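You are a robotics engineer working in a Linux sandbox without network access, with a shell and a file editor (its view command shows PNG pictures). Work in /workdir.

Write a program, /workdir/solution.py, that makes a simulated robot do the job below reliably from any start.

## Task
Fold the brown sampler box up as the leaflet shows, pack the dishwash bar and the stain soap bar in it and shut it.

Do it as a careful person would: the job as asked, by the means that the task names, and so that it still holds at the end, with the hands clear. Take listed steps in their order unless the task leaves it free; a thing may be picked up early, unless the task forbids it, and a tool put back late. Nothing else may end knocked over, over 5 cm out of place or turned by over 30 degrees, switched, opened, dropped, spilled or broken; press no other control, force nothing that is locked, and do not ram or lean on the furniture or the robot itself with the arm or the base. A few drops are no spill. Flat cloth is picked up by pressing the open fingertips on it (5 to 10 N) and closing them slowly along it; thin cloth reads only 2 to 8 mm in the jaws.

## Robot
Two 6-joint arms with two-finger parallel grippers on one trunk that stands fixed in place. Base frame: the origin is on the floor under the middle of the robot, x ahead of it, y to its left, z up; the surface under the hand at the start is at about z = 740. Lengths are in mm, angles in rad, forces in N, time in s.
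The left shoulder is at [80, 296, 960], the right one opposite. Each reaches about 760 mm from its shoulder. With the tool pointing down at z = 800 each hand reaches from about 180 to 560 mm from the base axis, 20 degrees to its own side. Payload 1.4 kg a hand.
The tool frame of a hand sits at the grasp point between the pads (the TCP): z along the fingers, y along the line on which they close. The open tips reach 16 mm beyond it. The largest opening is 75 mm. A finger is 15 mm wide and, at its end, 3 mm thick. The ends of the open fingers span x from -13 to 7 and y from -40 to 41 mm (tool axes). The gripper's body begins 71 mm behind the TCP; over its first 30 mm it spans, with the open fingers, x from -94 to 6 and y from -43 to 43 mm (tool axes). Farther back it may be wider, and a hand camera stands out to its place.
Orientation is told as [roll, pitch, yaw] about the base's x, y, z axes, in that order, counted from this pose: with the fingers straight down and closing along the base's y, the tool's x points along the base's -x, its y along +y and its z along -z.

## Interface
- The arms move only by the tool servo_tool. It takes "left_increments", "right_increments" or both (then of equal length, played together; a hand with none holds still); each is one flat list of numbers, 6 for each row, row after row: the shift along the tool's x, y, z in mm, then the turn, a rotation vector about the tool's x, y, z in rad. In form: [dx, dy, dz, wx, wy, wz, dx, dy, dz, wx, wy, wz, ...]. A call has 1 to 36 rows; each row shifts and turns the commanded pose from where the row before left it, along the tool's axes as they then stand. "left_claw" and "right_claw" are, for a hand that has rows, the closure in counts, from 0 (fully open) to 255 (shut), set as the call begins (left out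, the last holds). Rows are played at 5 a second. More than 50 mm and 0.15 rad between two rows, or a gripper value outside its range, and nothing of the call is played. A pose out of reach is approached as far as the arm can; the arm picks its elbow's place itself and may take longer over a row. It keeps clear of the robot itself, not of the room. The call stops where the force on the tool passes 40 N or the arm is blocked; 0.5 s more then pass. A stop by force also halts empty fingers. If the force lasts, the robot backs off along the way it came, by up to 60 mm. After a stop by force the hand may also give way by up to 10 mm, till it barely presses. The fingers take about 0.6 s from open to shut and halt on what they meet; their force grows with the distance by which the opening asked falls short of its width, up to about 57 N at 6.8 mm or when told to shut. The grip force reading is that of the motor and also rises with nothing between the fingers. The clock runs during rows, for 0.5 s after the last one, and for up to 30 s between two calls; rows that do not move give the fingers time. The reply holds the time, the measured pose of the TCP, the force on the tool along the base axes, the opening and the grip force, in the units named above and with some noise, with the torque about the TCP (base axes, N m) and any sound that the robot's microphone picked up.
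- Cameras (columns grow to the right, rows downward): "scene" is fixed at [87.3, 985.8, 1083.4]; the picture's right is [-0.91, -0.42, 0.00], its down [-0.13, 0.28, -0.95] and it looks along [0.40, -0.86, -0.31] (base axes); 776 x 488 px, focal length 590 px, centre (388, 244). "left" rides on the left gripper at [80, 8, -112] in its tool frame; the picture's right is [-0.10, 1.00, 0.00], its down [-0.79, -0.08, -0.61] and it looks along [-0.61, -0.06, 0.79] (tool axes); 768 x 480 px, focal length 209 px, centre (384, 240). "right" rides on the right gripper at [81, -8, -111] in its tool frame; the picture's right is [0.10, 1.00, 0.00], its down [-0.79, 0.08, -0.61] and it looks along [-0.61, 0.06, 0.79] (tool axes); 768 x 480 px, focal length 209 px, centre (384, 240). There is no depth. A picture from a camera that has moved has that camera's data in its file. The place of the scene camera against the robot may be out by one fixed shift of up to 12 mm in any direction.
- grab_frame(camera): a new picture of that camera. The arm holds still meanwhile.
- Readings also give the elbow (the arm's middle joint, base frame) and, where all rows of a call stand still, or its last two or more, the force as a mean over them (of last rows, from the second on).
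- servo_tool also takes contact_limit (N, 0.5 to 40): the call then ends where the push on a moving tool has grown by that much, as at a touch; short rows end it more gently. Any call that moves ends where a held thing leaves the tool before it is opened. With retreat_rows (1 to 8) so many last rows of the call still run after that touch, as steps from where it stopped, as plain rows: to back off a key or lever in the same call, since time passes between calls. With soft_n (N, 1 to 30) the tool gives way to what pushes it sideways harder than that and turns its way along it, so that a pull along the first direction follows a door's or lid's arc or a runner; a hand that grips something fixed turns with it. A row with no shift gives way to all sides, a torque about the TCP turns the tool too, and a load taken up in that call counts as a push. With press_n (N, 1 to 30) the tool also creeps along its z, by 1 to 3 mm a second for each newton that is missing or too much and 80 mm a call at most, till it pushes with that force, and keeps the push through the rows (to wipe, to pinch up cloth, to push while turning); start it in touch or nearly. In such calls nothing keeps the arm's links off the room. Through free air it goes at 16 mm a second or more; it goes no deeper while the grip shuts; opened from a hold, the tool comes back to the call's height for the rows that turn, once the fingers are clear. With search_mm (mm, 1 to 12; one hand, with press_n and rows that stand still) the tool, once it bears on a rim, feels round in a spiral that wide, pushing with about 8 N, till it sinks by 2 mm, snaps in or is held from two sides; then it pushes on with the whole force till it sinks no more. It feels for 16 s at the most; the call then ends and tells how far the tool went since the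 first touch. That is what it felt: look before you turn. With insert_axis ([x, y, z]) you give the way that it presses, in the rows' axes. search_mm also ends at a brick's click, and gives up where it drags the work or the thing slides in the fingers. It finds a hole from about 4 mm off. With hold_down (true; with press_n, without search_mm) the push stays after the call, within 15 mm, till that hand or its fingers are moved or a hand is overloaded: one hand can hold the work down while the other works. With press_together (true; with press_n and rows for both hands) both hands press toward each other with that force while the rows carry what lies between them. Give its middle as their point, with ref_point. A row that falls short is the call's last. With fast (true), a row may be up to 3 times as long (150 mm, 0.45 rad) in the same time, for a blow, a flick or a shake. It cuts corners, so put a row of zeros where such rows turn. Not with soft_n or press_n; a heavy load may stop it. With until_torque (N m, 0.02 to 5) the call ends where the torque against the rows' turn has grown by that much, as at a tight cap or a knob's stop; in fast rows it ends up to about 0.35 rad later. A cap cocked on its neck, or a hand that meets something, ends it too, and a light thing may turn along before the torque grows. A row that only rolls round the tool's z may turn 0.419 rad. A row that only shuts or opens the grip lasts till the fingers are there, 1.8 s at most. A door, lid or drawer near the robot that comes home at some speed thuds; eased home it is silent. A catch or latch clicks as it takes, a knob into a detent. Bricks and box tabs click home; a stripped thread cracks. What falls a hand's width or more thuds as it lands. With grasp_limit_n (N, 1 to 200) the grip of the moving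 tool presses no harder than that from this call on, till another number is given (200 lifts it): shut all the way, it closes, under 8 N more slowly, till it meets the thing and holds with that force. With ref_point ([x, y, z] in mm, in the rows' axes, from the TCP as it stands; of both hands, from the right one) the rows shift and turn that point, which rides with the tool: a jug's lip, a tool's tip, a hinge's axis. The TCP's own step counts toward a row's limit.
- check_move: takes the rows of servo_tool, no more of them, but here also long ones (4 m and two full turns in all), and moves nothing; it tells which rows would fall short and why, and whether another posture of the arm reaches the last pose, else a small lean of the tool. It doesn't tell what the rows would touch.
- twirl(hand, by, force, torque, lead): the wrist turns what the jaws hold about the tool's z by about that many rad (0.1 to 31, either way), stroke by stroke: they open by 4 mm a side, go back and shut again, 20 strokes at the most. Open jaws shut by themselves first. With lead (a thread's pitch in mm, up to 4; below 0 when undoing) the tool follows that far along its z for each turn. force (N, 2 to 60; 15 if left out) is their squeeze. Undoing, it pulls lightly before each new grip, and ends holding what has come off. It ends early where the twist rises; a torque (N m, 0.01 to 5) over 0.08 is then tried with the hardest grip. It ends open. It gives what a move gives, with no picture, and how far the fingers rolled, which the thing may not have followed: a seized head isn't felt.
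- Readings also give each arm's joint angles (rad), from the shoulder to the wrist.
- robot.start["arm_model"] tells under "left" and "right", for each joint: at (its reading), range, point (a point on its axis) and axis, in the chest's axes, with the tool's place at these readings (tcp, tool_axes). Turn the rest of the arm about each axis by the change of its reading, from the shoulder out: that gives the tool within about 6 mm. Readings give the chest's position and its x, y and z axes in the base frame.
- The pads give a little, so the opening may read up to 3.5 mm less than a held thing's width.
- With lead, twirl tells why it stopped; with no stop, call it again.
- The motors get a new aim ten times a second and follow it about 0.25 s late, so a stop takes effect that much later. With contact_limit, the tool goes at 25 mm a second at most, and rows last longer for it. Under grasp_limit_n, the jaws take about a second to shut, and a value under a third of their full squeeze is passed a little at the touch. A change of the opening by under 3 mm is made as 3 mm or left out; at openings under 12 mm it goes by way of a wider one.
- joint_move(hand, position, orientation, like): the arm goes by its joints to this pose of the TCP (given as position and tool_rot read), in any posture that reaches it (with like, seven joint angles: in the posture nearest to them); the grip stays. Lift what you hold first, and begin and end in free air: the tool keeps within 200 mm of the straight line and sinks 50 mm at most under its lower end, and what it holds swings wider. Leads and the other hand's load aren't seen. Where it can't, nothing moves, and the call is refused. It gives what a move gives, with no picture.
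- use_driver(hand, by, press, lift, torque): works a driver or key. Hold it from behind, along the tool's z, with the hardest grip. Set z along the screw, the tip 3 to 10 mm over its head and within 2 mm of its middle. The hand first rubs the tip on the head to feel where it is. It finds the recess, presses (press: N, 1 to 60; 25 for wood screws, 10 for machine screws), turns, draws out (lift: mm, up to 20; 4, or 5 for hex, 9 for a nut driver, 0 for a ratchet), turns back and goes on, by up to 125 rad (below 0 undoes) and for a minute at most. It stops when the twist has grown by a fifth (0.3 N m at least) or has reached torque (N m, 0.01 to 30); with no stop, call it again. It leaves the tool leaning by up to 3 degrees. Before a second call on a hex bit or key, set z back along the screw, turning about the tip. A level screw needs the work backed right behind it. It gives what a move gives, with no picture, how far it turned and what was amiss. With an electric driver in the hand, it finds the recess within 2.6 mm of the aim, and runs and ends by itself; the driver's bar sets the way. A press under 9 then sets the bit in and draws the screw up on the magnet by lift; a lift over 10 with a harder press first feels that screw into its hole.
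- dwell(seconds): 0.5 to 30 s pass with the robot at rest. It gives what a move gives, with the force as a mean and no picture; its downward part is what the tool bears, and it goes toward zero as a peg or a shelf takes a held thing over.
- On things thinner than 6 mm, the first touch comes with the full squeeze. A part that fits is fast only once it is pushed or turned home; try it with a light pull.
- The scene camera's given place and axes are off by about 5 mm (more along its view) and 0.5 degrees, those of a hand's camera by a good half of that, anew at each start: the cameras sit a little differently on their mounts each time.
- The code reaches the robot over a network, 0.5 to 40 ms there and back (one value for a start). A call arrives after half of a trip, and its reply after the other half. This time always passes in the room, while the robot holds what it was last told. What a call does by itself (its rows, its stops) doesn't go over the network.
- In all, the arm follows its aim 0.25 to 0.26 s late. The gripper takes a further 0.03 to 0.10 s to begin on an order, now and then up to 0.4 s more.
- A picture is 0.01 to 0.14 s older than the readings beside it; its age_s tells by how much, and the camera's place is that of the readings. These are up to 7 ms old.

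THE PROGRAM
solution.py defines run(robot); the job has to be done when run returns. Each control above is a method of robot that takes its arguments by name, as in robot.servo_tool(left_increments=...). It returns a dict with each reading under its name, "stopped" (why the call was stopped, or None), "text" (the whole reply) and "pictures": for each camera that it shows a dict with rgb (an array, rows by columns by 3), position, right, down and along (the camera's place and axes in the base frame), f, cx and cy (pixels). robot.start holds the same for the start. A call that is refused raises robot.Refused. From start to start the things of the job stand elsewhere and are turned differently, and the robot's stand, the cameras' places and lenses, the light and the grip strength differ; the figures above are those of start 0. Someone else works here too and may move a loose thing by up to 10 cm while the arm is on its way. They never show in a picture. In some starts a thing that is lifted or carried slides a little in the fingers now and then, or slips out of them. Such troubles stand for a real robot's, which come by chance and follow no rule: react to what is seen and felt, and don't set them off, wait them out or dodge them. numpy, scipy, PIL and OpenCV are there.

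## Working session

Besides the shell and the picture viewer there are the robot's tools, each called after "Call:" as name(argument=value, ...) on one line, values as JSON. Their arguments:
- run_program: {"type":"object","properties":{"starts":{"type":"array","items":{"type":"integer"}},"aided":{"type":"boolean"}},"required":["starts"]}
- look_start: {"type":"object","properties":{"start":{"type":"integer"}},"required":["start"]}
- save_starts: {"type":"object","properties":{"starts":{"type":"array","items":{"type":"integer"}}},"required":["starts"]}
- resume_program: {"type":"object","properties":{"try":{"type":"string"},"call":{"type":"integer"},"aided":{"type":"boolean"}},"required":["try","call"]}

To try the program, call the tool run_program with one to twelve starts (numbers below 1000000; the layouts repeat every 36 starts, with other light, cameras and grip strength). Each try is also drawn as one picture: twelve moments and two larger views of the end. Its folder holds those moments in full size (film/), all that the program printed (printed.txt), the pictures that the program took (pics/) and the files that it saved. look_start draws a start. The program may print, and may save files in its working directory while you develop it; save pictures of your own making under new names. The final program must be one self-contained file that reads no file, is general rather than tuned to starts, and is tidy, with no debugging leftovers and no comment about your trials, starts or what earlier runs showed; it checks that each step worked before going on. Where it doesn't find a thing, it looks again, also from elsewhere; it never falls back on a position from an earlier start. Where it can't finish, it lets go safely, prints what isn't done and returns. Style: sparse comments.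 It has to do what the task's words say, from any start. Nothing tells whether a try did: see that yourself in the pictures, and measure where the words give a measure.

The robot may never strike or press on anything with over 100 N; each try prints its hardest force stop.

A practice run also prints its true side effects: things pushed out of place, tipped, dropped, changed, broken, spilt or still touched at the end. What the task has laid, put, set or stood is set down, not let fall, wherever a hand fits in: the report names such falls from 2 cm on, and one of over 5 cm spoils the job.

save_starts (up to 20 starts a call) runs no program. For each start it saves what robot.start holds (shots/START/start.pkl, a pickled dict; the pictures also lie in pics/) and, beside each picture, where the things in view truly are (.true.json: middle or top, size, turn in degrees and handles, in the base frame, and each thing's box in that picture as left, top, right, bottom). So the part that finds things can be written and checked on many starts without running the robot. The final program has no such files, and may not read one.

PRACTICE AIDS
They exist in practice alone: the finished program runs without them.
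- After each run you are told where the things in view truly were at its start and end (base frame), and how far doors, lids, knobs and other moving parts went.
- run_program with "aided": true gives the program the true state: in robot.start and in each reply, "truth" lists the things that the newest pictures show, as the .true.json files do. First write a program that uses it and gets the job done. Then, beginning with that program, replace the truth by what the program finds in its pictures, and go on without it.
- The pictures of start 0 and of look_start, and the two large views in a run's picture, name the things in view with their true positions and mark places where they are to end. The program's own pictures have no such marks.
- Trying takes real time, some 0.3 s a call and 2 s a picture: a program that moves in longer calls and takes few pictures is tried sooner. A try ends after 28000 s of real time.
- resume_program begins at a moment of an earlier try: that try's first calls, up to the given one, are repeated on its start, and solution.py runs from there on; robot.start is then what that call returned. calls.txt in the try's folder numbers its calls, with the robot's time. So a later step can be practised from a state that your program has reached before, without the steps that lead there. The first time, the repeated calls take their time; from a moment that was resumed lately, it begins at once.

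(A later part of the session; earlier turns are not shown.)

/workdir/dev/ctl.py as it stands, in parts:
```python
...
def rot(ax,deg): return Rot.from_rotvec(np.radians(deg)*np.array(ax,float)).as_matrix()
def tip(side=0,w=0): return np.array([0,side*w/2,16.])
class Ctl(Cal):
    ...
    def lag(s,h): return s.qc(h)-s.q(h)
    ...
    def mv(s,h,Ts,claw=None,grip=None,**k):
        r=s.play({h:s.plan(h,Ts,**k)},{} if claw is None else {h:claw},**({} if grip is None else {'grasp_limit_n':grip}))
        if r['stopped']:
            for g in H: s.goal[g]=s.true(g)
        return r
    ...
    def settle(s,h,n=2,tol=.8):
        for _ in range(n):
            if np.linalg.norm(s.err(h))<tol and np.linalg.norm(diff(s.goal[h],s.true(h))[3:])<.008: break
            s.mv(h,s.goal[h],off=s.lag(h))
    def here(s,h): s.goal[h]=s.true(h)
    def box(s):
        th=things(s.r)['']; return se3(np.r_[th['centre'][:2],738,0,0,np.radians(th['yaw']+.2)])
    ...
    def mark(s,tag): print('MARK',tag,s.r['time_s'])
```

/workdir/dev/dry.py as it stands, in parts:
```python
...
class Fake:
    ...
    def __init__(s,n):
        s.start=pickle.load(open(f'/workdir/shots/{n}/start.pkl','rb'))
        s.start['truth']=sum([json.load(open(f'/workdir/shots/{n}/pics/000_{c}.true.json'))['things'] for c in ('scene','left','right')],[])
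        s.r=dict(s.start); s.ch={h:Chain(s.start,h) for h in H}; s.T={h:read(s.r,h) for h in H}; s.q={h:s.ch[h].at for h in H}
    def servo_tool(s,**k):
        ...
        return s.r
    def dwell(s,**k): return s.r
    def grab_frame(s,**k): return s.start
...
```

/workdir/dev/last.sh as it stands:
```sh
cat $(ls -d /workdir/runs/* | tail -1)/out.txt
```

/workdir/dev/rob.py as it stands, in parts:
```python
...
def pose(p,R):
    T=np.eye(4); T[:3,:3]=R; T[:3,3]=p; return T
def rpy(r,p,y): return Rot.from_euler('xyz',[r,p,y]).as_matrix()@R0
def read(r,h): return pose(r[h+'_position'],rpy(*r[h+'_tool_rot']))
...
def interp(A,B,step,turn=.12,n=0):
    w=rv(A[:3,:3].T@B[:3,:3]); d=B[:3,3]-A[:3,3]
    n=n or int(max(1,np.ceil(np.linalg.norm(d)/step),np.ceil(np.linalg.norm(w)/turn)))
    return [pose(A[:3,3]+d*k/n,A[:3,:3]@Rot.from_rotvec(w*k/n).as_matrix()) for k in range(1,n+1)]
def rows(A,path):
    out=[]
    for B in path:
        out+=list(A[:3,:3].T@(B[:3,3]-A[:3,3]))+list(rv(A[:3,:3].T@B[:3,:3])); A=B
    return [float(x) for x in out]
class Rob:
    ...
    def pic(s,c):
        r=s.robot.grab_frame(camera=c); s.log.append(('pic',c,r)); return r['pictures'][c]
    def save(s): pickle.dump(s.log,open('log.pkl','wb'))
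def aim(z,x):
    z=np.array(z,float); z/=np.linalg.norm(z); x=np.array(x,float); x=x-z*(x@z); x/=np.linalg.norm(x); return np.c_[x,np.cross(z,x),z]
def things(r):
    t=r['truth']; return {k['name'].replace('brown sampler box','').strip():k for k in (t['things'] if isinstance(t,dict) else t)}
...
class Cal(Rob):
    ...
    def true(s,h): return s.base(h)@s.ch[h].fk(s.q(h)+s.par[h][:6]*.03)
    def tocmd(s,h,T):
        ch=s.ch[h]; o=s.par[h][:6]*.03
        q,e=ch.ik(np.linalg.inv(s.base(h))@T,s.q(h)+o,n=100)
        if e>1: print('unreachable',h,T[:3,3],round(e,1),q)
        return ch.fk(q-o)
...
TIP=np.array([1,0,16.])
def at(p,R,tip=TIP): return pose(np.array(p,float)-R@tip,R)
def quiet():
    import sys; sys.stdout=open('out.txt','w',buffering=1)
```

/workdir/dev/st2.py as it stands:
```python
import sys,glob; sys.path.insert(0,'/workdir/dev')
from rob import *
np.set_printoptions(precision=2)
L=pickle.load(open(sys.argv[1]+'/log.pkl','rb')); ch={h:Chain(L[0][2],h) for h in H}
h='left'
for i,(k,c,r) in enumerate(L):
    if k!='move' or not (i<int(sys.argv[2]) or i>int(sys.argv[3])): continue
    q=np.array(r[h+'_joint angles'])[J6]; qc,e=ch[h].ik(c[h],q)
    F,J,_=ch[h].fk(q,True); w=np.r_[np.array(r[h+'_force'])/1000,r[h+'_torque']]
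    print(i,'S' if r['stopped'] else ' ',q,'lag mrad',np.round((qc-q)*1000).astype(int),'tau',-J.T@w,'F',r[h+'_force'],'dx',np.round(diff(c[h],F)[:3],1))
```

```bash
cd /workdir; sh dev/last.sh; python3 dev/st2.py runs/013_start13 24 600 | cut -c1-4,40-170
```

```text
press    l t5 tip [-153.   250.8   -1.3] F [-10.5  -1.1 -14.4] [ 3  1 22] w0.0 g46 [452.0, 91.0, 741.0] 4.0 t0  
MARK id 5.4
press    l t33 tip [-0.2 65.1  3.6] F [-4.7  1.6 -6.7] [-4  1  6] w0.0 g46 [452.0, 91.0, 741.0] 4.0 t0  
drag     l t36 tip [-10.5  77.4   2.6] F [-1.3  3.4 -6.5] [ 6 -4 10] w0.0 g46 [400.0, 125.0, 741.0] 5.0 t0  
drag     l t36 tip [-12.   78.2   2.1] F [-1.  3. -5.] [ 2 -4 10] w0.0 g46 [396.0, 128.0, 742.0] 5.0 t0  
over     l t43 tip [112.9  31.2   7.3] F [-12.    3.9   0.8] [ 5 -2 -2] w75.0 g0 [395.0, 129.0, 741.0] 4.0 t0  
down     l t44 tip [113.2  32.8  -0.2] F [ 10.5  -4.8 -16.1] [ 3 -2 21] w75.0 g0 [395.0, 129.0, 741.0] 4.0 t0  
shut     l t46 tip [113.6  33.2   0.5] F [-51.1  18.1 -16.6] [-1 -1 20] w63.8 g6 [397.0, 129.0, 741.0] 4.0 t0 risi=1 
roll     l t48 tip [102.4  32.8  12. ] F [  2.3  -1.3 -11.1] [-2 -2 17] w44.2 g0 [397.0, 129.0, 741.0] 4.0 t0 risi=2 
away     l t52 tip [99.1 32.8 66.8] F [ 6.  -2.5  4.1] [ 1 -1 -3] w75.0 g0 [417.0, 127.0, 741.0] 4.0 t0 risi=2 
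over     l t54 tip [113.   32.    6.5] F [-10.8   4.6   0.5] [ 7 -3  0] w75.0 g0 [417.0, 127.0, 741.0] 4.0 t0 risi=2 
down     l t55 tip [112.8  31.8  -0.3] F [ 20.3  -6.7 -15.5] [ 3 -3 23] w74.6 g0 [417.0, 127.0, 741.0] 4.0 t0 risi=2 
shut     l t57 tip [110.6  31.5  -0.9] F [-84.4  32.4 -17.9] [-5  0 21] w70.0 g10 [419.0, 127.0, 741.0] 4.0 t0 risi=2 
roll     l t59 tip [105.2  32.7  16.5] F [ -1.7   3.7 -12.6] [-1 -1 20] w61.7 g4 [418.0, 127.0, 741.0] 4.0 t0 risi=37 
clamp    l t60 tip [93.3 28.6  7.4] F [ 0.1 -1.8 -3.3] [4 0 4] w15.4 g0 [414.0, 127.0, 741.0] 4.0 t0 risi=13 
back     l t63 tip [90.3 31.6  4.2] F [12.3 -3.6  2.2] [ 8 -2 -2] w0.0 g46 [418.0, 126.0, 741.0] 4.0 t0 risi=13 
unreachable left [515.  164.3 765.6] 15.6 [ 0.4  1.4  0.3  1.5  1.5 -1.1]
unreachable left [515.  164.3 765.6] 15.6 [ 0.4  1.4  0.3  1.5  1.5 -1.1]
away     l t65 tip [113.9  29.8  89.2] F [ 0.5 -1.7  1. ] [-8  4 -1] w75.0 g0 [414.0, 126.0, 741.0] 4.0 t0 risi=12 
over     l t69 tip [-111.6   28.6    8.7] F [ 0.5 -3.2 -2.1] [-3  2  1] w75.0 g0 [414.0, 126.0, 741.0] 4.0 t0 risi=12 
down     l t70 tip [-118.6   32.4   -0.6] F [  5.   -0.  -13.4] [-1  0 16] w74.9 g0 [414.0, 126.0, 741.0] 4.0 t0 risi=12 
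shut     l t72 tip [-114.    33.4   -0.7] F [  1.7   1.4 -11.8] [-3 -1 16] w65.0 g6 [412.0, 125.0, 741.0] 4.0 t0 risi=12 
roll     l t74 tip [-102.    31.7   14.2] F [  2.9  -2.4 -13.5] [-1  0 16] w49.0 g0 [411.0, 125.0, 741.0] 4.0 t0 lesi=1 risi=12 
away     l t78 tip [-103.2   29.7   66.4] F [-1.5  2.4  8.9] [ 0 -1 -4] w75.0 g0 [403.0, 124.0, 741.0] 4.0 t0 lesi=1 risi=12 
over     l t80 tip [-112.1   30.3    9.2] F [-2.   1.6  1.7] [ 3 -3 -3] w75.0 g0 [403.0, 124.0, 741.0] 4.0 t0 lesi=1 risi=12 
down     l t81 tip [-118.6   32.2   -0.4] F [ -0.    3.4 -12.9] [-1  0 15] w74.9 g0 [403.0, 124.0, 741.0] 4.0 t0 lesi=1 risi=12 
shut     l t83 tip [-113.8   31.9   -0.7] F [ -3.2   6.  -10.3] [-2  0 17] w64.8 g8 [401.0, 124.0, 741.0] 4.0 t0 lesi=1 risi=12 
roll     l t85 tip [-110.1   30.2   16.5] F [ 22.3  -8.7 -17.1] [ 0 -1 17] w57.1 g0 [403.0, 125.0, 741.0] 4.0 t0 lesi=11 risi=12 
clamp    l t86 tip [-91.9  30.8   7.7] F [-1.7  5.  -6.7] [-4  1  6] w15.0 g0 [400.0, 124.0, 741.0] 4.0 t0 lesi=11 risi=12 
back     l t88 tip [-88.2  31.    4.2] F [-9.6  6.2  3.9] [ 4 -2 -2] w0.6 g0 [401.0, 124.0, 741.0] 4.0 t0 lesi=11 risi=12 
away     l t90 tip [-66.8  27.6  86.2] F [ 2.3  1.9 10. ] [ 0 -1 -3] w74.5 g0 [368.0, 120.0, 741.0] 3.0 t0 lesi=8 risi=12 
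MARK sides half 93.6
press    r t100 tip [-24.4 -48.9  -0.9] F [ -7.9  -0.7 -14.2] [ 0 -5 26] w0.0 g45 [368.0, 120.0, 741.0] 3.0 t0 lesi=8 risi=12 
push45   l t105 tip [119.1  42.9  25.4] F [-4.4  0.1  2.2] [ 8  0 -2] w0.0 g42 [368.0, 121.0, 741.0] 3.0 t0 risi=12 lesi=8 
push60   l t106 tip [112.9  42.3  36. ] F [10.8 -1.8  2.8] [ 8 -1 -2] w0.0 g41 [368.0, 121.0, 741.0] 3.0 t0 risi=12 lesi=8 
push75   l t107 tip [102.9  44.1  41.1] F [10.9 -3.6  2.8] [ 8  0 -2] w0.0 g42 [368.0, 121.0, 741.0] 3.0 t0 risi=12 lesi=8 
push90   l t108 tip [89.8 42.9 43.6] F [ 2.4 -1.2  2. ] [ 8 -1 -3] w0.0 g41 [368.0, 121.0, 741.0] 3.0 t0 risi=12 lesi=8 
push105  l t109 tip [80.8 43.9 42.9] F [-29.1   4.6   1. ] [ 8  0 -2] w0.0 g42 [368.0, 121.0, 741.0] 3.0 t0 risi=12 lesi=8 
push120  l t110 tip [69.1 44.4 41. ] F [-16.7   1.5   0.7] [ 6  0 -3] w0.0 g41 [368.0, 121.0, 741.0] 3.0 t0 risi=12 lesi=8 
push135  l t111 tip [60.1 42.8 34.6] F [-7.   3.5  1.6] [ 7 -1 -2] w0.0 g41 [368.0, 121.0, 741.0] 3.0 t0 risi=12 lesi=8 
push150  l t112 tip [52.7 46.5 27.8] F [-7.1  0.7 -0.3] [ 5 -1 -1] w0.0 g41 [368.0, 121.0, 741.0] 3.0 t0 risi=12 lesi=8 
push160  l t112 tip [51.2 43.3 22.7] F [-8.6  2.  -3.1] [1 1 2] w0.0 g41 [368.0, 121.0, 741.0] 3.0 t0 risi=12 lesi=8 
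push170  l t113 tip [46.  44.1 14.2] F [-8.   1.9 -3.8] [0 1 4] w0.0 g41 [368.0, 121.0, 741.0] 3.0 t0 risi=12 lesi=8 
hold     r t113 tip [-25.4 -50.   -1.1] F [ -5.3   1.2 -14.2] [ 2 -4 26] w0.0 g44 [368.0, 121.0, 741.0] 3.0 t0 risi=12 lesi=8 
push     l t114 tip [46.3 44.  13.6] F [-2.9  0.9 -3.7] [0 0 3] w0.0 g41 [368.0, 121.0, 741.0] 3.0 t0 risi=12 lesi=8 
back150  l t115 tip [56.2 42.6 25.6] F [-3.4  2.1  3.5] [ 0  0 -3] w0.0 g42 [368.0, 121.0, 741.0] 3.0 t0 risi=12 lesi=8 
back120  l t116 tip [72.8 42.8 40.9] F [8.4 0.9 0.7] [-7  0  1] w0.0 g41 [368.0, 121.0, 741.0] 3.0 t0 risi=12 lesi=9 
back90   l t117 tip [94.7 42.8 45. ] F [ 2.8  2.5 -0.9] [-6  1  0] w0.0 g42 [368.0, 121.0, 741.0] 3.0 t0 risi=12 lesi=9 
back70   l t118 tip [107.6  43.8  41. ] F [11.  -0.2 -1.1] [-8  1  2] w0.0 g41 [368.0, 121.0, 741.0] 3.0 t0 risi=12 lesi=9 
1   5] lag mrad [  3   3   5 -28  -7  12] tau [ 0.09  0.43  0.14 -0.23 -0.18  0.15] F [-0.2, 0.9, 2.5] dx [ 3.9 -1.8 -2.8]
2   4] lag mrad [  1  -1   7 -14  -7  15] tau [ 0.31  0.37 -0.48 -0.69 -0.38  0.11] F [-2.0, 1.4, 3.8] dx [ 0.5 -2.  -1.2]
3   4] lag mrad [ -3   3   3 -15  -4   1] tau [ 0.01  0.82 -0.37 -0.85  0.02  0.01] F [-2.1, -0.1, 6.2] dx [ 1.5  0.2 -1.8]
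4   4] lag mrad [  0   9  12 -60  -5  -1] tau [ 0.26  5.35  3.51 -0.38 -0.28  0.02] F [2.9, 1.4, 22.4] dx [ 7.3 -0.  -6. ]
5   4] lag mrad [  2  16   3 -50 -12  -1] tau [ 0.42  4.89  3.34 -0.36 -0.36  0.03] F [3.1, 2.0, 20.8] dx [ 7.7 -1.7 -6.1]
6   4] lag mrad [ -1  15   2 -50  -5  -1] tau [-0.29  4.91  3.32 -0.39  0.03  0.02] F [3.3, -0.6, 21.0] dx [ 7.9  0.3 -5.9]
7   4] lag mrad [  2  12   9 -55  -3   1] tau [-0.01  4.1   1.53 -1.25  0.01 -0.06] F [-1.0, -0.3, 20.5] dx [ 6.7 -0.3 -6.2]
8   4] lag mrad [  0  19   5 -57  -3  -1] tau [ 0.16  6.01  3.31 -0.92 -0.16  0.  ] F [1.5, 0.8, 27.0] dx [ 7.6  0.3 -7.3]
9   4] lag mrad [ -1   7   5 -53  -9  -1] tau [ 0.32  2.62  0.91 -0.84 -0.22  0.02] F [-1.0, 1.2, 13.3] dx [ 9.1 -0.3 -4.7]
10  14] lag mrad [ -1  13   5 -53  -7  -1] tau [ 0.07  4.24  1.99 -0.92 -0.13  0.  ] F [0.0, 0.3, 20.0] dx [ 7.8 -0.1 -6. ]
11  14] lag mrad [  0  19   7 -46  -7  -1] tau [-0.1   5.34  3.88 -0.18 -0.11  0.03] F [4.2, 0.2, 22.1] dx [ 4.  -0.7 -7. ]
12  14] lag mrad [  0   8   5 -64  -7  -1] tau [-0.03  1.84 -0.21 -1.21 -0.05  0.  ] F [-3.2, -0.4, 11.3] dx [11.5  0.1 -5.5]
13  14] lag mrad [  2  13   9 -57  -7  -1] tau [-0.27  4.5   3.31 -0.12  0.09 -0.08] F [3.8, -0.9, 18.3] dx [ 7.2 -0.8 -6.4]
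14  14] lag mrad [  0  13  10 -12  -7  -1] tau [ 0.06  3.7   2.14 -0.47 -0.13  0.01] F [1.1, 0.4, 16.2] dx [-3.9 -1.5 -4.1]
15  14] lag mrad [  -1   10   12 -108   -9   -1] tau [ 0.31  3.33  0.15 -1.85 -0.27  0.03] F [-4.2, 0.9, 19.4] dx [18.5  0.7 -8.4]
16  14] lag mrad [ -1  13   9 -57  -9  -1] tau [ 0.3   3.03  0.55 -1.38 -0.32  0.02] F [-2.6, 1.0, 16.7] dx [ 7.2 -0.5 -6.4]
17  14] lag mrad [  0  13   9 -57  33  -1] tau [-0.34  4.85  3.23 -0.39  0.2  -0.01] F [3.1, -1.0, 20.6] dx [ 6.5  6.2 -6. ]
18  14] lag mrad [  4  12   9 -57 -50   3] tau [ 0.06  4.95  3.24 -0.47 -0.28 -0.03] F [2.9, 0.5, 21.3] dx [ 8.  -8.6 -6.3]
19  14] lag mrad [  4  15   3 -51  -3   3] tau [ 0.13  5.06  3.85 -0.03 -0.26  0.03] F [4.4, 1.1, 20.3] dx [ 7.8 -0.7 -6.1]
20  11] lag mrad [  2  13   5 -53 -12  21] tau [ 0.24  4.96  3.58 -0.21 -0.33  0.27] F [3.7, 2.3, 20.5] dx [ 7.9 -2.5 -6. ]
21  17] lag mrad [  2  14   7 -55   0 -23] tau [-0.12  4.61  2.68 -0.64  0.01 -0.19] F [1.7, -0.9, 20.5] dx [ 7.4  1.3 -6.3]
22  16] lag mrad [ -1  14   7 -55  -3  15] tau [ 0.1   3.77  2.32 -0.49 -0.21  0.17] F [1.7, 1.2, 16.7] dx [ 7.3 -0.2 -6.3]
23  16] lag mrad [ 0  6 -2 -2  0  0] tau [ 0.27 -0.38 -0.84 -0.42 -0.2   0.07] F [-2.1, 1.1, -0.1] dx [ 0.1  0.  -1.1]
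```

```bash
cd /workdir; cat > dev/ops.py <<'E'
from ctl import *
def up(T,d): return pose(T[:3,3]+[0,0,d],T[:3,:3])
def press(R,h,T,N,claw=255):
    R.mv(h,[up(T,70),up(T,8)],claw=claw); R.settle(h,1); R.mv(h,up(T,-2),step=5); R.here(h); R.mv(h,R.goal[h],F=[0,0,-N],n=2)
def leave(R,h,d=90):
    R.here(h); R.mv(h,[R.goal[h],up(R.goal[h],d)])
def drag(R,h,p,d,turn=0):
    T=R.box()@at(p,rpy(0,0,-.3)); press(R,h,T,6)
    T=pose(T[:3,3]+d,rot(Z,turn)@T[:3,:3]); R.mv(h,T,F=[0,0,-6],step=12); R.mv(h,T,off=R.lag(h),n=2); leave(R,h)
def wrap(main,resume=None):
    def run(robot):
        quiet()
        R=Ctl(robot,pickle.load(open('/workdir/dev/par13.pkl','rb')),pickle.load(open('/workdir/shots/13/start.pkl','rb')),resume)
        try: main(R)
        finally: R.save()
    return run
E
cat > solution.py <<'E'
import sys; sys.path.insert(0,'/workdir/dev')
from ops import *
def pinch(R,h,name,hinge,out,x,deg,F,N,bias,u0=10,n=2,fast=False):
    B=R.box(); ax=np.cross(out,Z); M0=aim(-Z,x); s=-np.sign(M0[:,1]@out)
    P=lambda u,z,d,w:B@at(hinge-out*u+Z*z,rot(ax,d)@M0,tip(s,w))
    an=lambda:things(R.r)[name]['now']
    R.mv(h,[P(u0,30,-2.3,75),P(u0,11,-2.3,75)],claw=0); R.settle(h)
    R.mv(h,P(u0,1,-2.3,75),step=5); R.here(h)
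    R.mv(h,R.goal[h],F=-Z*N,p=tip(s,bias),n=2)
    R.mv(h,R.goal[h],off=R.off[h],hold=5,claw=255,grip=F)
    w=R.r[h+'_gripper_width']; L=np.linalg.inv(R.box())@R.true(h); a=app(L,tip(s,w)); o=app(L,tip(-s,w))
    txt=f"F{F} N{N} b{bias} u{u0}: shut w{w} g{R.r[h+'_grip_force']:.0f} fz{R.r[h+'_force'][2]:.0f} in {(a-hinge)@out:.1f},{a[2]:.1f} out {(o-hinge)@out:.1f},{o[2]:.1f} a{an():.0f}"
    G=R.true(h); c=app(G,tip(s,w)); A=B[:3,:3]@ax; R.here(h)
    R.mv(h,[pose(c,np.eye(3))@pose([0,0,0],rot(A,d))@pose(-c,np.eye(3))@G for d in np.linspace(deg/n,deg,n)],F=-Z*N,p=tip(s,w),turn=.15)
    for k in range(2):
        w=R.r[h+'_gripper_width']; L=np.linalg.inv(R.box())@R.true(h); o=app(L,tip(-s,w))
        txt+=f" | w{w} g{R.r[h+'_grip_force']:.0f} fz{R.r[h+'_force'][2]:.0f} out z{o[2]:.1f} edge {58.5*np.sin(np.radians(an()))+1.5:.1f}"
        if k==0: R.r=R.robot.dwell(seconds=1)
    R.here(h); R.mv(h,up(R.goal[h],3),claw=0,n=2); R.mv(h,P(u0,30,0,75)); print(txt,f'set {an():.1f}')
def main(R):
    h='left'
    drag(R,h,[0,65,3],[-75,110,0],-4); R.pic('scene')
    for F,N,b,u0 in [(8,18,40,10),(14,18,40,10),(14,18,0,10),(14,28,40,10),(14,28,75,10),(20,28,40,10),(20,28,75,10),(10,28,0,10),(14,18,40,0),(20,28,40,0),(14,28,-40,10),(5,18,0,10)]:
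        pinch(R,h,'right side',np.array([86.5,30,0]),U,V,11,F,N,b,u0)
run=wrap(main)
E
python3 dev/dry.py 13 | tail -3
```

```text
Traceback (most recent call last):
  File "/workdir/dev/dry.py", line 23, in <module>
    runpy.run_path('/workdir/solution.py')['run'](Fake(sys.argv[1]))
    ~~~~~~~~~~~~~~~~~~~~~~~~~~~~~~~~~~~~~~~~~~~~~^^^^^^^^^^^^^^^^^^^
  File "/workdir/dev/ops.py", line 14, in run
    try: main(R)
         ~~~~^^^
  File "/workdir/solution.py", line 24, in main
    pinch(R,h,'right side',np.array([86.5,30,0]),U,V,11,F,N,b,u0)
    ~~~~~^^^^^^^^^^^^^^^^^^^^^^^^^^^^^^^^^^^^^^^^^^^^^^^^^^^^^^^^
  File "/workdir/solution.py", line 12, in pinch
    txt=f"F{F} N{N} b{bias} u{u0}: shut w{w} g{R.r[h+'_grip_force']:.0f} fz{R.r[h+'_force'][2]:.0f} in {(a-hinge)@out:.1f},{a[2]:.1f} out {(o-hinge)@out:.1f},{o[2]:.1f} a{an():.0f}"
                                                                                                                                                                           ~~^^
  File "/workdir/solution.py", line 6, in <lambda>
    an=lambda:things(R.r)[name]['now']
              ~~~~~~~~~~~^^^^^^
KeyError: 'right side'
```

Call:
run_program(starts=[13], aided=true)

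```text
start 13: the program ran to its end; ended at 198 s after 127 calls; force stops 0; side effects: none; picture: runs/014_start13/film.png
truly, at the start (base frame, mm): brown sampler box middle [452.0, 91.0, 741.0], turned 4.0 degrees; dishwash bar middle [325.0, -253.0, 749.0], turned 169.0 degrees; brown sampler box inside top [452.0, 93.0, 743.0], turned 4.0 degrees; stain soap bar middle [450.0, -267.0, 749.0], turned 138.0 degrees; brown sampler box left lid wing middle [331.0, 302.0, 741.0], turned to 0.0 degrees (shut 90.0, open 0.0); brown sampler box inner wall middle [466.0, -84.0, 741.0], turned to 0.0 degrees (shut 90.0, open 0.0); brown sampler box left front ear middle [346.0, -25.0, 741.0], turned to -0.0 degrees (shut 90.0, open 0.0); brown sampler box lid flap middle [428.0, 407.0, 741.0], turned to 0.0 degrees (shut 90.0, open 0.0); brown sampler box wall top middle [463.0, -52.0, 741.0], turned to -0.0 degrees (shut 90.0, open 0.0); brown sampler box lid middle [436.0, 307.0, 741.0], turned to 0.0 degrees (shut 90.0, open 0.0); brown sampler box front wall middle [461.0, -20.0, 741.0], turned to -0.0 degrees (shut 90.0, open 0.0); brown sampler box left back ear middle [329.0, 189.0, 741.0], turned to 0.0 degrees (shut 90.0, open 0.0); brown sampler box left side middle [337.0, 82.0, 741.0], turned to -0.0 degrees (shut 90.0, open 0.0); brown sampler box back wall middle [444.0, 201.0, 741.0], turned to -0.0 degrees (shut 90.0, open 0.0); brown sampler box right lid wing middle [539.0, 318.0, 741.0], turned to 0.0 degrees (shut 90.0, open 0.0); brown sampler box right front ear middle [576.0, -7.0, 741.0], turned to -0.0 degrees (shut 90.0, open 0.0)
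truly, at the end (base frame, mm): brown sampler box middle [420.0, 183.0, 741.0], turned 4.0 degrees; dishwash bar middle [325.0, -253.0, 749.0], turned 169.0 degrees; brown sampler box inside top [420.0, 185.0, 743.0], turned 4.0 degrees; stain soap bar middle [450.0, -267.0, 749.0], turned 138.0 degrees; brown sampler box right side middle [535.0, 191.0, 742.0], turned to 0.1 degrees (shut 90.0, open 0.0); brown sampler box right back ear middle [528.0, 299.0, 742.0], turned to 0.4 degrees (shut 90.0, open 0.0); brown sampler box right front ear middle [542.0, 84.0, 742.0], turned to 0.0 degrees (shut 90.0, open 0.0); brown sampler box back wall middle [412.0, 294.0, 741.0], turned to 0.0 degrees (shut 90.0, open 0.0); brown sampler box front wall middle [427.0, 73.0, 742.0], turned to 0.1 degrees (shut 90.0, open 0.0); brown sampler box right lid wing middle [509.0, 410.0, 742.0], turned to 0.1 degrees (shut 90.0, open 0.0); brown sampler box wall top middle [429.0, 41.0, 742.0], turned to -0.1 degrees (shut 90.0, open 0.0); brown sampler box lid middle [405.0, 399.0, 741.0], turned to -0.0 degrees (shut 90.0, open 0.0); brown sampler box inner wall middle [432.0, 9.0, 742.0], turned to -0.0 degrees (shut 90.0, open 0.0); brown sampler box left side middle [304.0, 176.0, 742.0], turned to 0.1 degrees (shut 90.0, open 0.0); brown sampler box left back ear middle [297.0, 283.0, 742.0], turned to 0.1 degrees (shut 90.0, open 0.0); box leaflet middle [769.0, 74.0, 873.0], turned -106.0 degrees
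truly, parts that move: brown sampler box left lid wing turns from 90 (shut) to 0 (open) degrees: 0 at the start, 0 to 0.1 on the way, 0.1 at the end; brown sampler box inner wall turns from 90 (shut) to 0 (open) degrees: 0 at the start, 0 to 0 on the way, -0 at the end; brown sampler box left front ear turns from 90 (shut) to 0 (open) degrees: -0 at the start, -0 to 0.3 on the way, 0.3 at the end; brown sampler box lid flap turns from 90 (shut) to 0 (open) degrees: 0 at the start, 0 to 0 on the way, 0 at the end; brown sampler box wall top turns from 90 (shut) to 0 (open) degrees: -0 at the start, -0.1 to -0 on the way, -0.1 at the end; brown sampler box lid turns from 90 (shut) to 0 (open) degrees: 0 at the start, -0.2 to 0 on the way, -0 at the end; brown sampler box front wall turns from 90 (shut) to 0 (open) degrees: -0 at the start, -0 to 0.3 on the way, 0.1 at the end; brown sampler box left back ear turns from 90 (shut) to 0 (open) degrees: 0 at the start, 0 to 0.1 on the way, 0.1 at the end
```

```bash
cd /workdir; sh dev/last.sh
```

```text
F8 N18 b40 u10: shut w67.8 g6 fz20 in -9.6,1.0 out 58.2,-1.7 a0 | w64.9 g9 fz23 out z9.5 edge 14.6 | w64.9 g8 fz24 out z9.5 edge 14.6 set 0.1
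F14 N18 b40 u10: shut w69.1 g11 fz21 in -11.1,1.2 out 58.0,-1.7 a0 | w68.4 g16 fz24 out z10.5 edge 15.0 | w68.4 g16 fz24 out z10.5 edge 15.0 set 0.1
F14 N18 b0 u10: shut w69.5 g10 fz20 in -11.6,1.0 out 57.8,-1.8 a0 | w68.9 g16 fz24 out z10.2 edge 15.1 | w68.8 g17 fz25 out z9.7 edge 15.2 set 0.1
F14 N28 b40 u10: shut w66.7 g12 fz29 in -11.1,-1.4 out 55.6,-4.7 a0 | w66.2 g10 fz32 out z2.2 edge 14.2 | w66.1 g9 fz32 out z2.7 edge 14.3 set 0.1
F14 N28 b75 u10: shut w70.8 g10 fz30 in -16.0,-1.6 out 54.8,-5.0 a0 | w70.0 g15 fz32 out z3.3 edge 15.3 | w70.0 g15 fz33 out z3.3 edge 15.3 set 0.1
F20 N28 b40 u10: shut w70.4 g17 fz30 in -15.7,-3.0 out 54.6,-6.5 a0 | w69.7 g17 fz35 out z3.7 edge 15.4 | w69.7 g17 fz36 out z3.4 edge 15.4 set 0.1
F20 N28 b75 u10: shut w70.0 g17 fz29 in -13.9,-1.1 out 56.0,-4.1 a0 | w69.4 g16 fz34 out z3.8 edge 15.4 | w69.4 g16 fz33 out z4.0 edge 15.5 set 0.1
F10 N28 b0 u10: shut w68.5 g13 fz28 in -15.3,-4.0 out 53.1,-7.9 a0 | w68.0 g11 fz36 out z2.6 edge 14.3 | w68.0 g10 fz37 out z2.5 edge 14.8 set 0.1
F14 N18 b40 u0: shut w56.6 g11 fz22 in 1.6,0.7 out 58.2,-1.9 a0 | w56.3 g9 fz26 out z6.5 edge 12.6 | w56.3 g9 fz25 out z6.7 edge 12.7 set 0.1
F20 N28 b40 u0: shut w59.3 g17 fz30 in -3.9,-2.2 out 55.3,-5.4 a0 | w58.9 g17 fz35 out z0.9 edge 13.4 | w58.9 g17 fz35 out z1.0 edge 13.4 set 0.2
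F14 N28 b-40 u10: shut w65.8 g10 fz29 in -13.0,-5.1 out 52.7,-8.9 a0 | w65.2 g16 fz37 out z1.2 edge 14.3 | w65.2 g16 fz38 out z1.3 edge 14.3 set 0.2
F5 N18 b0 u10: shut w67.0 g7 fz21 in -9.4,0.8 out 57.5,-2.1 a0 | w66.5 g5 fz25 out z8.3 edge 13.9 | w66.4 g4 fz25 out z8.4 edge 13.9 set 0.1
```

```bash
cd /workdir; cat >> dev/ops.py <<'E'
def pinch(R,h,hinge,out,x,deg,F=14,N=18,u0=10):
    B=R.box(); ax=np.cross(out,Z); M0=aim(-Z,x); s=-np.sign(M0[:,1]@out)
    P=lambda u,z,d,w:B@at(hinge-out*u+Z*z,rot(ax,d)@M0,tip(s,w))
    R.mv(h,[P(u0,50,-2.3,75),P(u0,11,-2.3,75)],claw=0); R.settle(h)
    R.mv(h,P(u0,1,-2.3,75),step=5); R.here(h)
    R.mv(h,R.goal[h],F=-Z*N,p=tip(s,20),n=2)
    R.mv(h,R.goal[h],off=R.off[h],hold=5,claw=255,grip=F); R.rep('shut',h)
    w=R.r[h+'_gripper_width']; G=R.true(h); c=app(G,tip(s,w)); A=B[:3,:3]@ax; R.here(h)
    Q=lambda d:pose(c,np.eye(3))@pose([0,0,0],rot(A,d))@pose(-c,np.eye(3))@G
    R.mv(h,Q(6),F=-Z*N*.7,p=tip(s,w)); R.mv(h,[Q(d) for d in np.linspace(12,deg,int(deg/6)-1)],F=-Z*N*.7,p=tip(s,w)); R.rep('roll',h)
    R.mv(h,up(Q(deg*.4),3),F=-Z*3); R.mv(h,up(Q(deg*.3),8),claw=0,n=2); R.mv(h,P(u0,60,0,75)); R.rep('away',h)
E
python3 - <<'E'
s=open('/workdir/dev/dry.py').read()
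s=s.replace("    def dwell","    def check_move(s,**k): return s.r\n    def dwell")
s=s.replace("s.r=dict(s.start);","s.start['truth']+=[dict(name='brown sampler box '+n,now=0.,centre=[0,0,0]) for n in ('right side','left side','lid','lid flap','inner wall','wall top','front wall','back wall','left lid wing','right lid wing','left front ear','right front ear','left back ear','right back ear')]\n        for t in s.start['truth']:\n            if t['name']=='brown sampler box' and len(sys.argv)>2: t['centre']=[float(sys.argv[2]),float(sys.argv[3]),741]; t['yaw']=float(sys.argv[4])\n        s.r=dict(s.start);")
open('/workdir/dev/dry.py','w').write(s)
E
cat > solution.py <<'E'
import sys; sys.path.insert(0,'/workdir/dev')
from ops import *
def push(R,h,hinge,out,M,name,L=58.5,last=168):
    B=R.box(); ax=np.cross(out,Z); s=np.sign(M[:,1]@out); a0=things(R.r)[name]['now']
    def P(d,dl=0,dz=0):
        t=np.radians(d); c=np.interp(d,[a0,60,90],[12,12,19])
        p=out*(L*np.cos(t)+1.5*np.sin(t))+Z*(L*np.sin(t)-c) if d<=90 else rot(ax,d)@(out*(L-19)-Z*1.5)
        return B@at(hinge+1.5*Z+p-out*dl+Z*dz,M,tip(s,75)+[7,0,0])
    R.mv(h,[P(a0,-8,50),P(a0,-8)],claw=0); R.settle(h)
    R.mv(h,P(a0,12),step=8); R.rep('touch',h)
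    for ds,dl in (([30,45],14),([60,75],14),([90,105],16),([120,135],14),([150,160],8)):
        R.mv(h,[P(d,dl) for d in ds],n=2); R.rep(f'push{ds[-1]}',h)
    R.mv(h,P(last,4,-6),n=2); R.rep('last',h)
    return lambda:(R.mv(h,[P(d) for d in (150,130,110,90)]+[P(90,-15),P(90,-15,45)]),R.rep('off',h))
def main(R):
    h='left'
    drag(R,h,[0,65,3],[-75,50,0],-4); R.pic('scene')
    for out in (U,-U): pinch(R,h,out*86.5+[0,30,0],out,V,33)
    R.mv(h,at([330,260,880],rpy(0,0,-1))); R.mark('sides pinched')
    B=R.box(); A=B@at([0,-55,3],rot(U,35)@aim(-Z,-V),TIP+[6,0,0]); press(R,'right',A,22); R.rep('hold','right')
    for x in (V,-V):
        for t in (0,15,30):
            M=rot(U,-t)@aim(-Z,x); p=[B@at([0,v,20],M) for v in range(130,-45,-5)]
            try: r=R.robot.check_move(left_increments=rows(R.cmd[h],[R.tocmd(h,T) for T in p])); print(x,t,r['text'][:200])
            except Exception as e: print(e)
    M=rot(U,-20)@aim(-Z,V)
    off=push(R,h,U*86.5+V*50,U,M,'right side'); R.pic('scene'); off()
    off=push(R,h,-U*86.5+V*50,-U,M,'left side'); R.r=R.robot.dwell(seconds=20); R.rep('dwelt',h); off()
    R.rep('hold','right'); leave(R,'right'); R.mark('sides up'); R.pic('scene')
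run=wrap(main)
E
python3 dev/dry.py 13 385 135 0| tail -3
```

```text
dry ok
```

Call:
run_program(starts=[13], aided=true)

```text
start 13: the program ran to its end; ended at 109 s after 67 calls; force stops 0; side effects: none; picture: runs/015_start13/film.png
truly, at the start (base frame, mm): brown sampler box middle [452.0, 91.0, 741.0], turned 4.0 degrees; dishwash bar middle [325.0, -253.0, 749.0], turned 169.0 degrees; brown sampler box inside top [452.0, 93.0, 743.0], turned 4.0 degrees; stain soap bar middle [450.0, -267.0, 749.0], turned 138.0 degrees; brown sampler box left lid wing middle [331.0, 302.0, 741.0], turned to 0.0 degrees (shut 90.0, open 0.0); brown sampler box inner wall middle [466.0, -84.0, 741.0], turned to 0.0 degrees (shut 90.0, open 0.0); brown sampler box left front ear middle [346.0, -25.0, 741.0], turned to -0.0 degrees (shut 90.0, open 0.0); brown sampler box lid flap middle [428.0, 407.0, 741.0], turned to 0.0 degrees (shut 90.0, open 0.0); brown sampler box wall top middle [463.0, -52.0, 741.0], turned to -0.0 degrees (shut 90.0, open 0.0); brown sampler box lid middle [436.0, 307.0, 741.0], turned to 0.0 degrees (shut 90.0, open 0.0); brown sampler box front wall middle [461.0, -20.0, 741.0], turned to -0.0 degrees (shut 90.0, open 0.0); brown sampler box left back ear middle [329.0, 189.0, 741.0], turned to 0.0 degrees (shut 90.0, open 0.0); brown sampler box left side middle [337.0, 82.0, 741.0], turned to -0.0 degrees (shut 90.0, open 0.0); brown sampler box back wall middle [444.0, 201.0, 741.0], turned to -0.0 degrees (shut 90.0, open 0.0); brown sampler box right lid wing middle [539.0, 318.0, 741.0], turned to 0.0 degrees (shut 90.0, open 0.0); brown sampler box right front ear middle [576.0, -7.0, 741.0], turned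 to -0.0 degrees (shut 90.0, open 0.0)
truly, at the end (base frame, mm): brown sampler box middle [399.0, 127.0, 741.0], turned 4.0 degrees; dishwash bar middle [325.0, -253.0, 749.0], turned 169.0 degrees; brown sampler box inside top [399.0, 128.0, 743.0], turned 4.0 degrees; stain soap bar middle [450.0, -267.0, 749.0], turned 138.0 degrees; brown sampler box front wall middle [407.0, 16.0, 742.0], turned to 0.1 degrees (shut 90.0, open 0.0); brown sampler box wall top middle [409.0, -16.0, 742.0], turned to -0.0 degrees (shut 90.0, open 0.0); brown sampler box left side middle [285.0, 119.0, 748.0], turned to 13.2 degrees (shut 90.0, open 0.0); brown sampler box left back ear middle [278.0, 226.0, 748.0], turned to 0.1 degrees (shut 90.0, open 0.0); brown sampler box back wall middle [392.0, 237.0, 742.0], turned to 0.0 degrees (shut 90.0, open 0.0); brown sampler box inner wall middle [411.0, -48.0, 742.0], turned to -0.0 degrees (shut 90.0, open 0.0); brown sampler box left front ear middle [292.0, 12.0, 748.0], turned to 0.0 degrees (shut 90.0, open 0.0); brown sampler box right front ear middle [522.0, 27.0, 744.0], turned to 0.1 degrees (shut 90.0, open 0.0); brown sampler box right side middle [515.0, 134.0, 744.0], turned to 4.1 degrees (shut 90.0, open 0.0); brown sampler box left lid wing middle [281.0, 339.0, 742.0], turned to 0.0 degrees (shut 90.0, open 0.0); brown sampler box lid middle [385.0, 342.0, 742.0], turned to -0.1 degrees (shut 90.0, open 0.0); brown sampler box right back ear middle [507.0, 242.0, 744.0], turned to 0.3 degrees (shut 90.0, open 0.0)
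truly, parts that move: brown sampler box left lid wing turns from 90 (shut) to 0 (open) degrees: 0 at the start, 0 to 0 on the way, 0 at the end; brown sampler box inner wall turns from 90 (shut) to 0 (open) degrees: 0 at the start, 0 to 0 on the way, -0 at the end; brown sampler box left front ear turns from 90 (shut) to 0 (open) degrees: -0 at the start, -0 to -0 on the way, 0 at the end; brown sampler box lid flap turns from 90 (shut) to 0 (open) degrees: 0 at the start, 0 to 0 on the way, 0 at the end; brown sampler box wall top turns from 90 (shut) to 0 (open) degrees: -0 at the start, -0 to -0 on the way, -0 at the end; brown sampler box lid turns from 90 (shut) to 0 (open) degrees: 0 at the start, -0.2 to 0 on the way, -0.1 at the end; brown sampler box front wall turns from 90 (shut) to 0 (open) degrees: -0 at the start, -0 to 0.3 on the way, 0.1 at the end; brown sampler box left back ear turns from 90 (shut) to 0 (open) degrees: 0 at the start, 0 to 0.1 on the way, 0.1 at the end
```

```bash
cd /workdir; sh dev/last.sh
```

```text
shut     l t23 tip [110.4  32.4  -0.5] F [-13.    6.1 -14.4] [-3  2 19] w67.0 g9 [393.0, 128.0, 741.0] 5.0 t0  
roll     l t27 tip [101.2  32.1  12.9] F [-0.5  0.8 -7.4] [ 0 -2 13] w42.5 g0 [394.0, 128.0, 741.0] 5.0 t0 risi=4 
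away     l t30 tip [115.4  27.   61.6] F [ 57.4 -21.5   8.2] [-9  2  0] w75.0 g0 [399.0, 128.0, 742.0] 5.0 t0 risi=4 
shut     l t43 tip [-116.4   34.1   -0.5] F [ 10.3  -6.4 -14.3] [ 0 -2 14] w58.7 g9 [396.0, 127.0, 741.0] 5.0 t0 risi=4 
roll     l t46 tip [-113.4   32.2   16.7] F [  7.7   0.1 -15.4] [-3 -1 16] w53.3 g17 [397.0, 128.0, 741.0] 5.0 t0 lesi=33 risi=4 
away     l t50 tip [-116.2   24.5   59.2] F [ 7.5 -4.5  0.7] [ 4 -2 -1] w74.8 g0 [400.0, 128.0, 741.0] 4.0 t0 lesi=10 risi=4 
MARK sides pinched 51.6
hold     r t58 tip [ -5.5 -54.4  -0.7] F [ -0.6   0.2 -15.6] [-1 -3 26] w0.0 g44 [400.0, 128.0, 741.0] 4.0 t0 risi=4 lesi=10 
[0. 1. 0.] 0 left hand would fall short: row 18, 19, 20, 21, 22, 23, 24, 25, 26, 27, 28, 29, 30, 31, 32, 33, 34, 35 (row 18: the arm would meet the other arm; short by 6.0 mm and 0.0 rad; no clear posture reaches 
[0. 1. 0.] 15 left hand would fall short: row 28, 29, 30, 31, 32, 33, 34, 35 (row 28: the arm would meet the other arm; short by 6.0 mm and 0.0 rad; no clear posture reaches the last pose from here; it does with th
[0. 1. 0.] 30 left hand would fall short: row 35 (row 35: the arm would meet the other arm; short by 7.0 mm and 0.0 rad; no clear posture reaches the last pose from here; it does with the tool turned by [0.017, -0.
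unreachable left [401.8 104.1 774. ] 1.7 [0.4 0.7 1.8 0.7 1.6 2.1]
unreachable left [402.1  99.1 774. ] 4.1 [0.4 0.7 1.8 0.7 1.6 2.1]
unreachable left [402.5  94.1 774. ] 6.4 [0.4 0.7 1.8 0.7 1.6 2.1]
unreachable left [402.9  89.1 774. ] 8.7 [0.5 0.7 1.8 0.7 1.6 2.1]
[-0. -1. -0.] 0 left hand would fall short: row 23, 24, 25, 26, 27, 28, 29, 30, 31, 32, 33, 34, 35 (row 23: the arm would meet the other arm; short by 6.0 mm and 0.0 rad; no clear posture reaches the last pose from h
[-0. -1. -0.] 15 left hand would fall short: row 29, 30, 31, 32, 33, 34, 35 (row 29: the arm would meet the other arm; short by 5.0 mm and 0.0 rad; no clear posture reaches the last pose from here; it does with the to
[-0. -1. -0.] 30 every row is in reach
touch    l t64 tip [106.4  43.8   4.5] F [-14.6  -0.2  -8.1] [ 6  2 13] w74.5 g0 [400.0, 128.0, 741.0] 4.0 t0 risi=4 lesi=10 
push45   l t65 tip [81.5 45.2 32.2] F [-3.9  0.2  1.6] [ 8  0 -3] w74.8 g0 [400.0, 128.0, 741.0] 4.0 t0 risi=4 lesi=10 
push75   l t66 tip [49.3 45.9 42. ] F [-6.5  1.3  2.3] [ 7 -1 -2] w74.8 g0 [400.0, 128.0, 741.0] 4.0 t0 risi=4 lesi=10 
push105  l t68 tip [22.5 46.4 41.5] F [-6.8 -0.7 -0.4] [ 7 -1 -2] w74.8 g0 [400.0, 128.0, 741.0] 4.0 t0 risi=4 lesi=10 
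push135  l t69 tip [ 6.1 46.4 32.4] F [-5.2 -1.5 -0.9] [ 6  0 -2] w74.8 g0 [400.0, 128.0, 741.0] 4.0 t0 risi=4 lesi=10 
push160  l t70 tip [ 4.4 45.5 21.3] F [ 2.8 -3.4 -6. ] [1 0 2] w74.8 g0 [400.0, 128.0, 741.0] 4.0 t0 risi=4 lesi=10 
last     l t71 tip [ 3.6 44.3 11.6] F [ 12.5  -5.7 -10.1] [-3  3  7] w74.9 g0 [400.0, 128.0, 741.0] 4.0 t0 risi=4 lesi=10 
off      l t73 tip [68.6 42.5 85.8] F [16.8 -2.1  7.1] [ 1  0 -3] w74.8 g0 [400.0, 128.0, 741.0] 4.0 t0 risi=4 lesi=10 
touch    l t78 tip [-119.7   48.     5.7] F [ 14.4   1.2 -24.9] [-12   1  24] w73.8 g0 [400.0, 128.0, 741.0] 4.0 t0 lesi=10 risi=4 
push45   l t80 tip [-77.9  42.5  32.3] F [ 9.3 -1.2  2.6] [ 0 -1 -4] w74.8 g0 [400.0, 128.0, 741.0] 4.0 t0 lesi=13 risi=4 
push75   l t81 tip [-50.7  42.4  44.8] F [14.1 -0.5  0.8] [-5  1  1] w74.8 g0 [400.0, 128.0, 741.0] 4.0 t0 lesi=13 risi=4 
push105  l t82 tip [-22.9  43.9  42.8] F [ 5.8  0.4 -0.8] [-5  1  2] w74.8 g0 [400.0, 128.0, 741.0] 4.0 t0 lesi=13 risi=4 
push135  l t84 tip [-8.7 45.1 33.1] F [ 8.6 -0.2 -1.5] [-7  1  1] w74.8 g0 [400.0, 128.0, 741.0] 4.0 t0 lesi=13 risi=4 
push160  l t85 tip [-2.4 36.1 25.6] F [  9.4  -5.6 -10.8] [-8  5 16] w74.4 g0 [400.0, 128.0, 741.0] 4.0 t0 lesi=13 risi=4 
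last     l t86 tip [ 3.7 30.1 19.6] F [ 11.5  -8.2 -16.4] [-7 11 24] w74.3 g0 [400.0, 128.0, 741.0] 4.0 t0 risi=4 lesi=13 
dwelt    l t106 tip [ 6.5 28.4 19.8] F [ 14.8  -8.6 -14.9] [-6 10 22] w74.4 g0 [400.0, 128.0, 741.0] 4.0 t0 risi=4 lesi=13 
off      l t108 tip [-62.7  40.5  86.1] F [12.3 -3.9  9.1] [ 0  0 -2] w74.8 g0 [400.0, 128.0, 741.0] 4.0 t0 lesi=13 risi=4 
hold     r t108 tip [ -5.6 -54.3  -0.6] F [ -0.6   1.9 -14.7] [ 0 -4 26] w0.0 g44 [400.0, 128.0, 741.0] 4.0 t0 lesi=13 risi=4 
MARK sides up 109.5
```

```bash
cd /workdir; cat > solution.py <<'E'
import sys; sys.path.insert(0,'/workdir/dev')
from ops import *
def pinch(R,h,name,hinge,out,x,F,N,bias,u0=10,t0=-2.3):
    B=R.box(); ax=np.cross(out,Z); M0=aim(-Z,x); s=-np.sign(M0[:,1]@out)
    P=lambda u,z,d,w:B@at(hinge-out*u+Z*z,rot(ax,d)@M0,tip(s,w))
    an=lambda:things(R.r)[name]['now']
    R.mv(h,[P(u0,50,t0,75),P(u0,11,t0,75)],claw=0); R.settle(h)
    R.mv(h,P(u0,1,t0,75),step=5); R.here(h)
    R.mv(h,R.goal[h],F=-Z*N,p=tip(s,bias),n=2)
    R.mv(h,R.goal[h],off=R.off[h],hold=5,claw=255,grip=F)
    print(name,F,N,bias,u0,'set',an())
    def rep():
        w=R.r[h+'_gripper_width']; L=np.linalg.inv(R.box())@R.true(h); a=app(L,tip(s,w)); o=app(L,tip(-s,w))
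        print(f"  roll{np.degrees(np.arcsin(L[:3,2]@out)):3.0f} a{an():3.0f} w{w:.0f} g{R.r[h+'_grip_force']:.0f} fz{R.r[h+'_force'][2]:.0f} in {(a-hinge)@out:.0f},{a[2]:.1f} out {(o-hinge)@out:.0f},{o[2]:.1f}"); return w
    w=rep(); G=R.true(h); c=app(G,tip(s,w)); A=B[:3,:3]@ax; R.here(h)
    for d in (5,10,14,18,22,26,31,36):
        R.mv(h,pose(c,np.eye(3))@pose([0,0,0],rot(A,d))@pose(-c,np.eye(3))@G,F=-Z*N,p=tip(s,w)); rep()
        if R.r[h+'_grip_force']<1 or R.r[h+'_gripper_width']<35: break
    R.here(h); R.mv(h,up(R.goal[h],3),claw=0,n=2); R.mv(h,P(u0,70,0,75)); print(f'  set {an():.1f}')
def main(R):
    h='left'
    drag(R,h,[0,65,3],[-85,50,0],-4); R.pic('scene')
    pinch(R,h,'right side',np.array([86.5,30,0]),U,V,14,22,40)
    pinch(R,h,'left side',np.array([-86.5,30,0]),-U,V,8,22,60)
    pinch(R,h,'right lid wing',np.array([82,235,0]),U,V,20,26,40,16)
    pinch(R,h,'left lid wing',np.array([-82,235,0]),-U,V,10,15,60,16)
    pinch(R,h,'lid flap',np.array([0,292.6,0]),V,-U,14,22,40,18)
    for n,p in (('right side',[135,30,3]),('left side',[-135,30,3]),('right lid wing',[125,235,3])):
        press(R,h,R.box()@at(p,rpy(0,0,0)),10); R.rep('flat',h); leave(R,h); R.rep('after',h)
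run=wrap(main)
E
python3 dev/dry.py 13 385 135 0| tail -3
```

```text
dry ok
```

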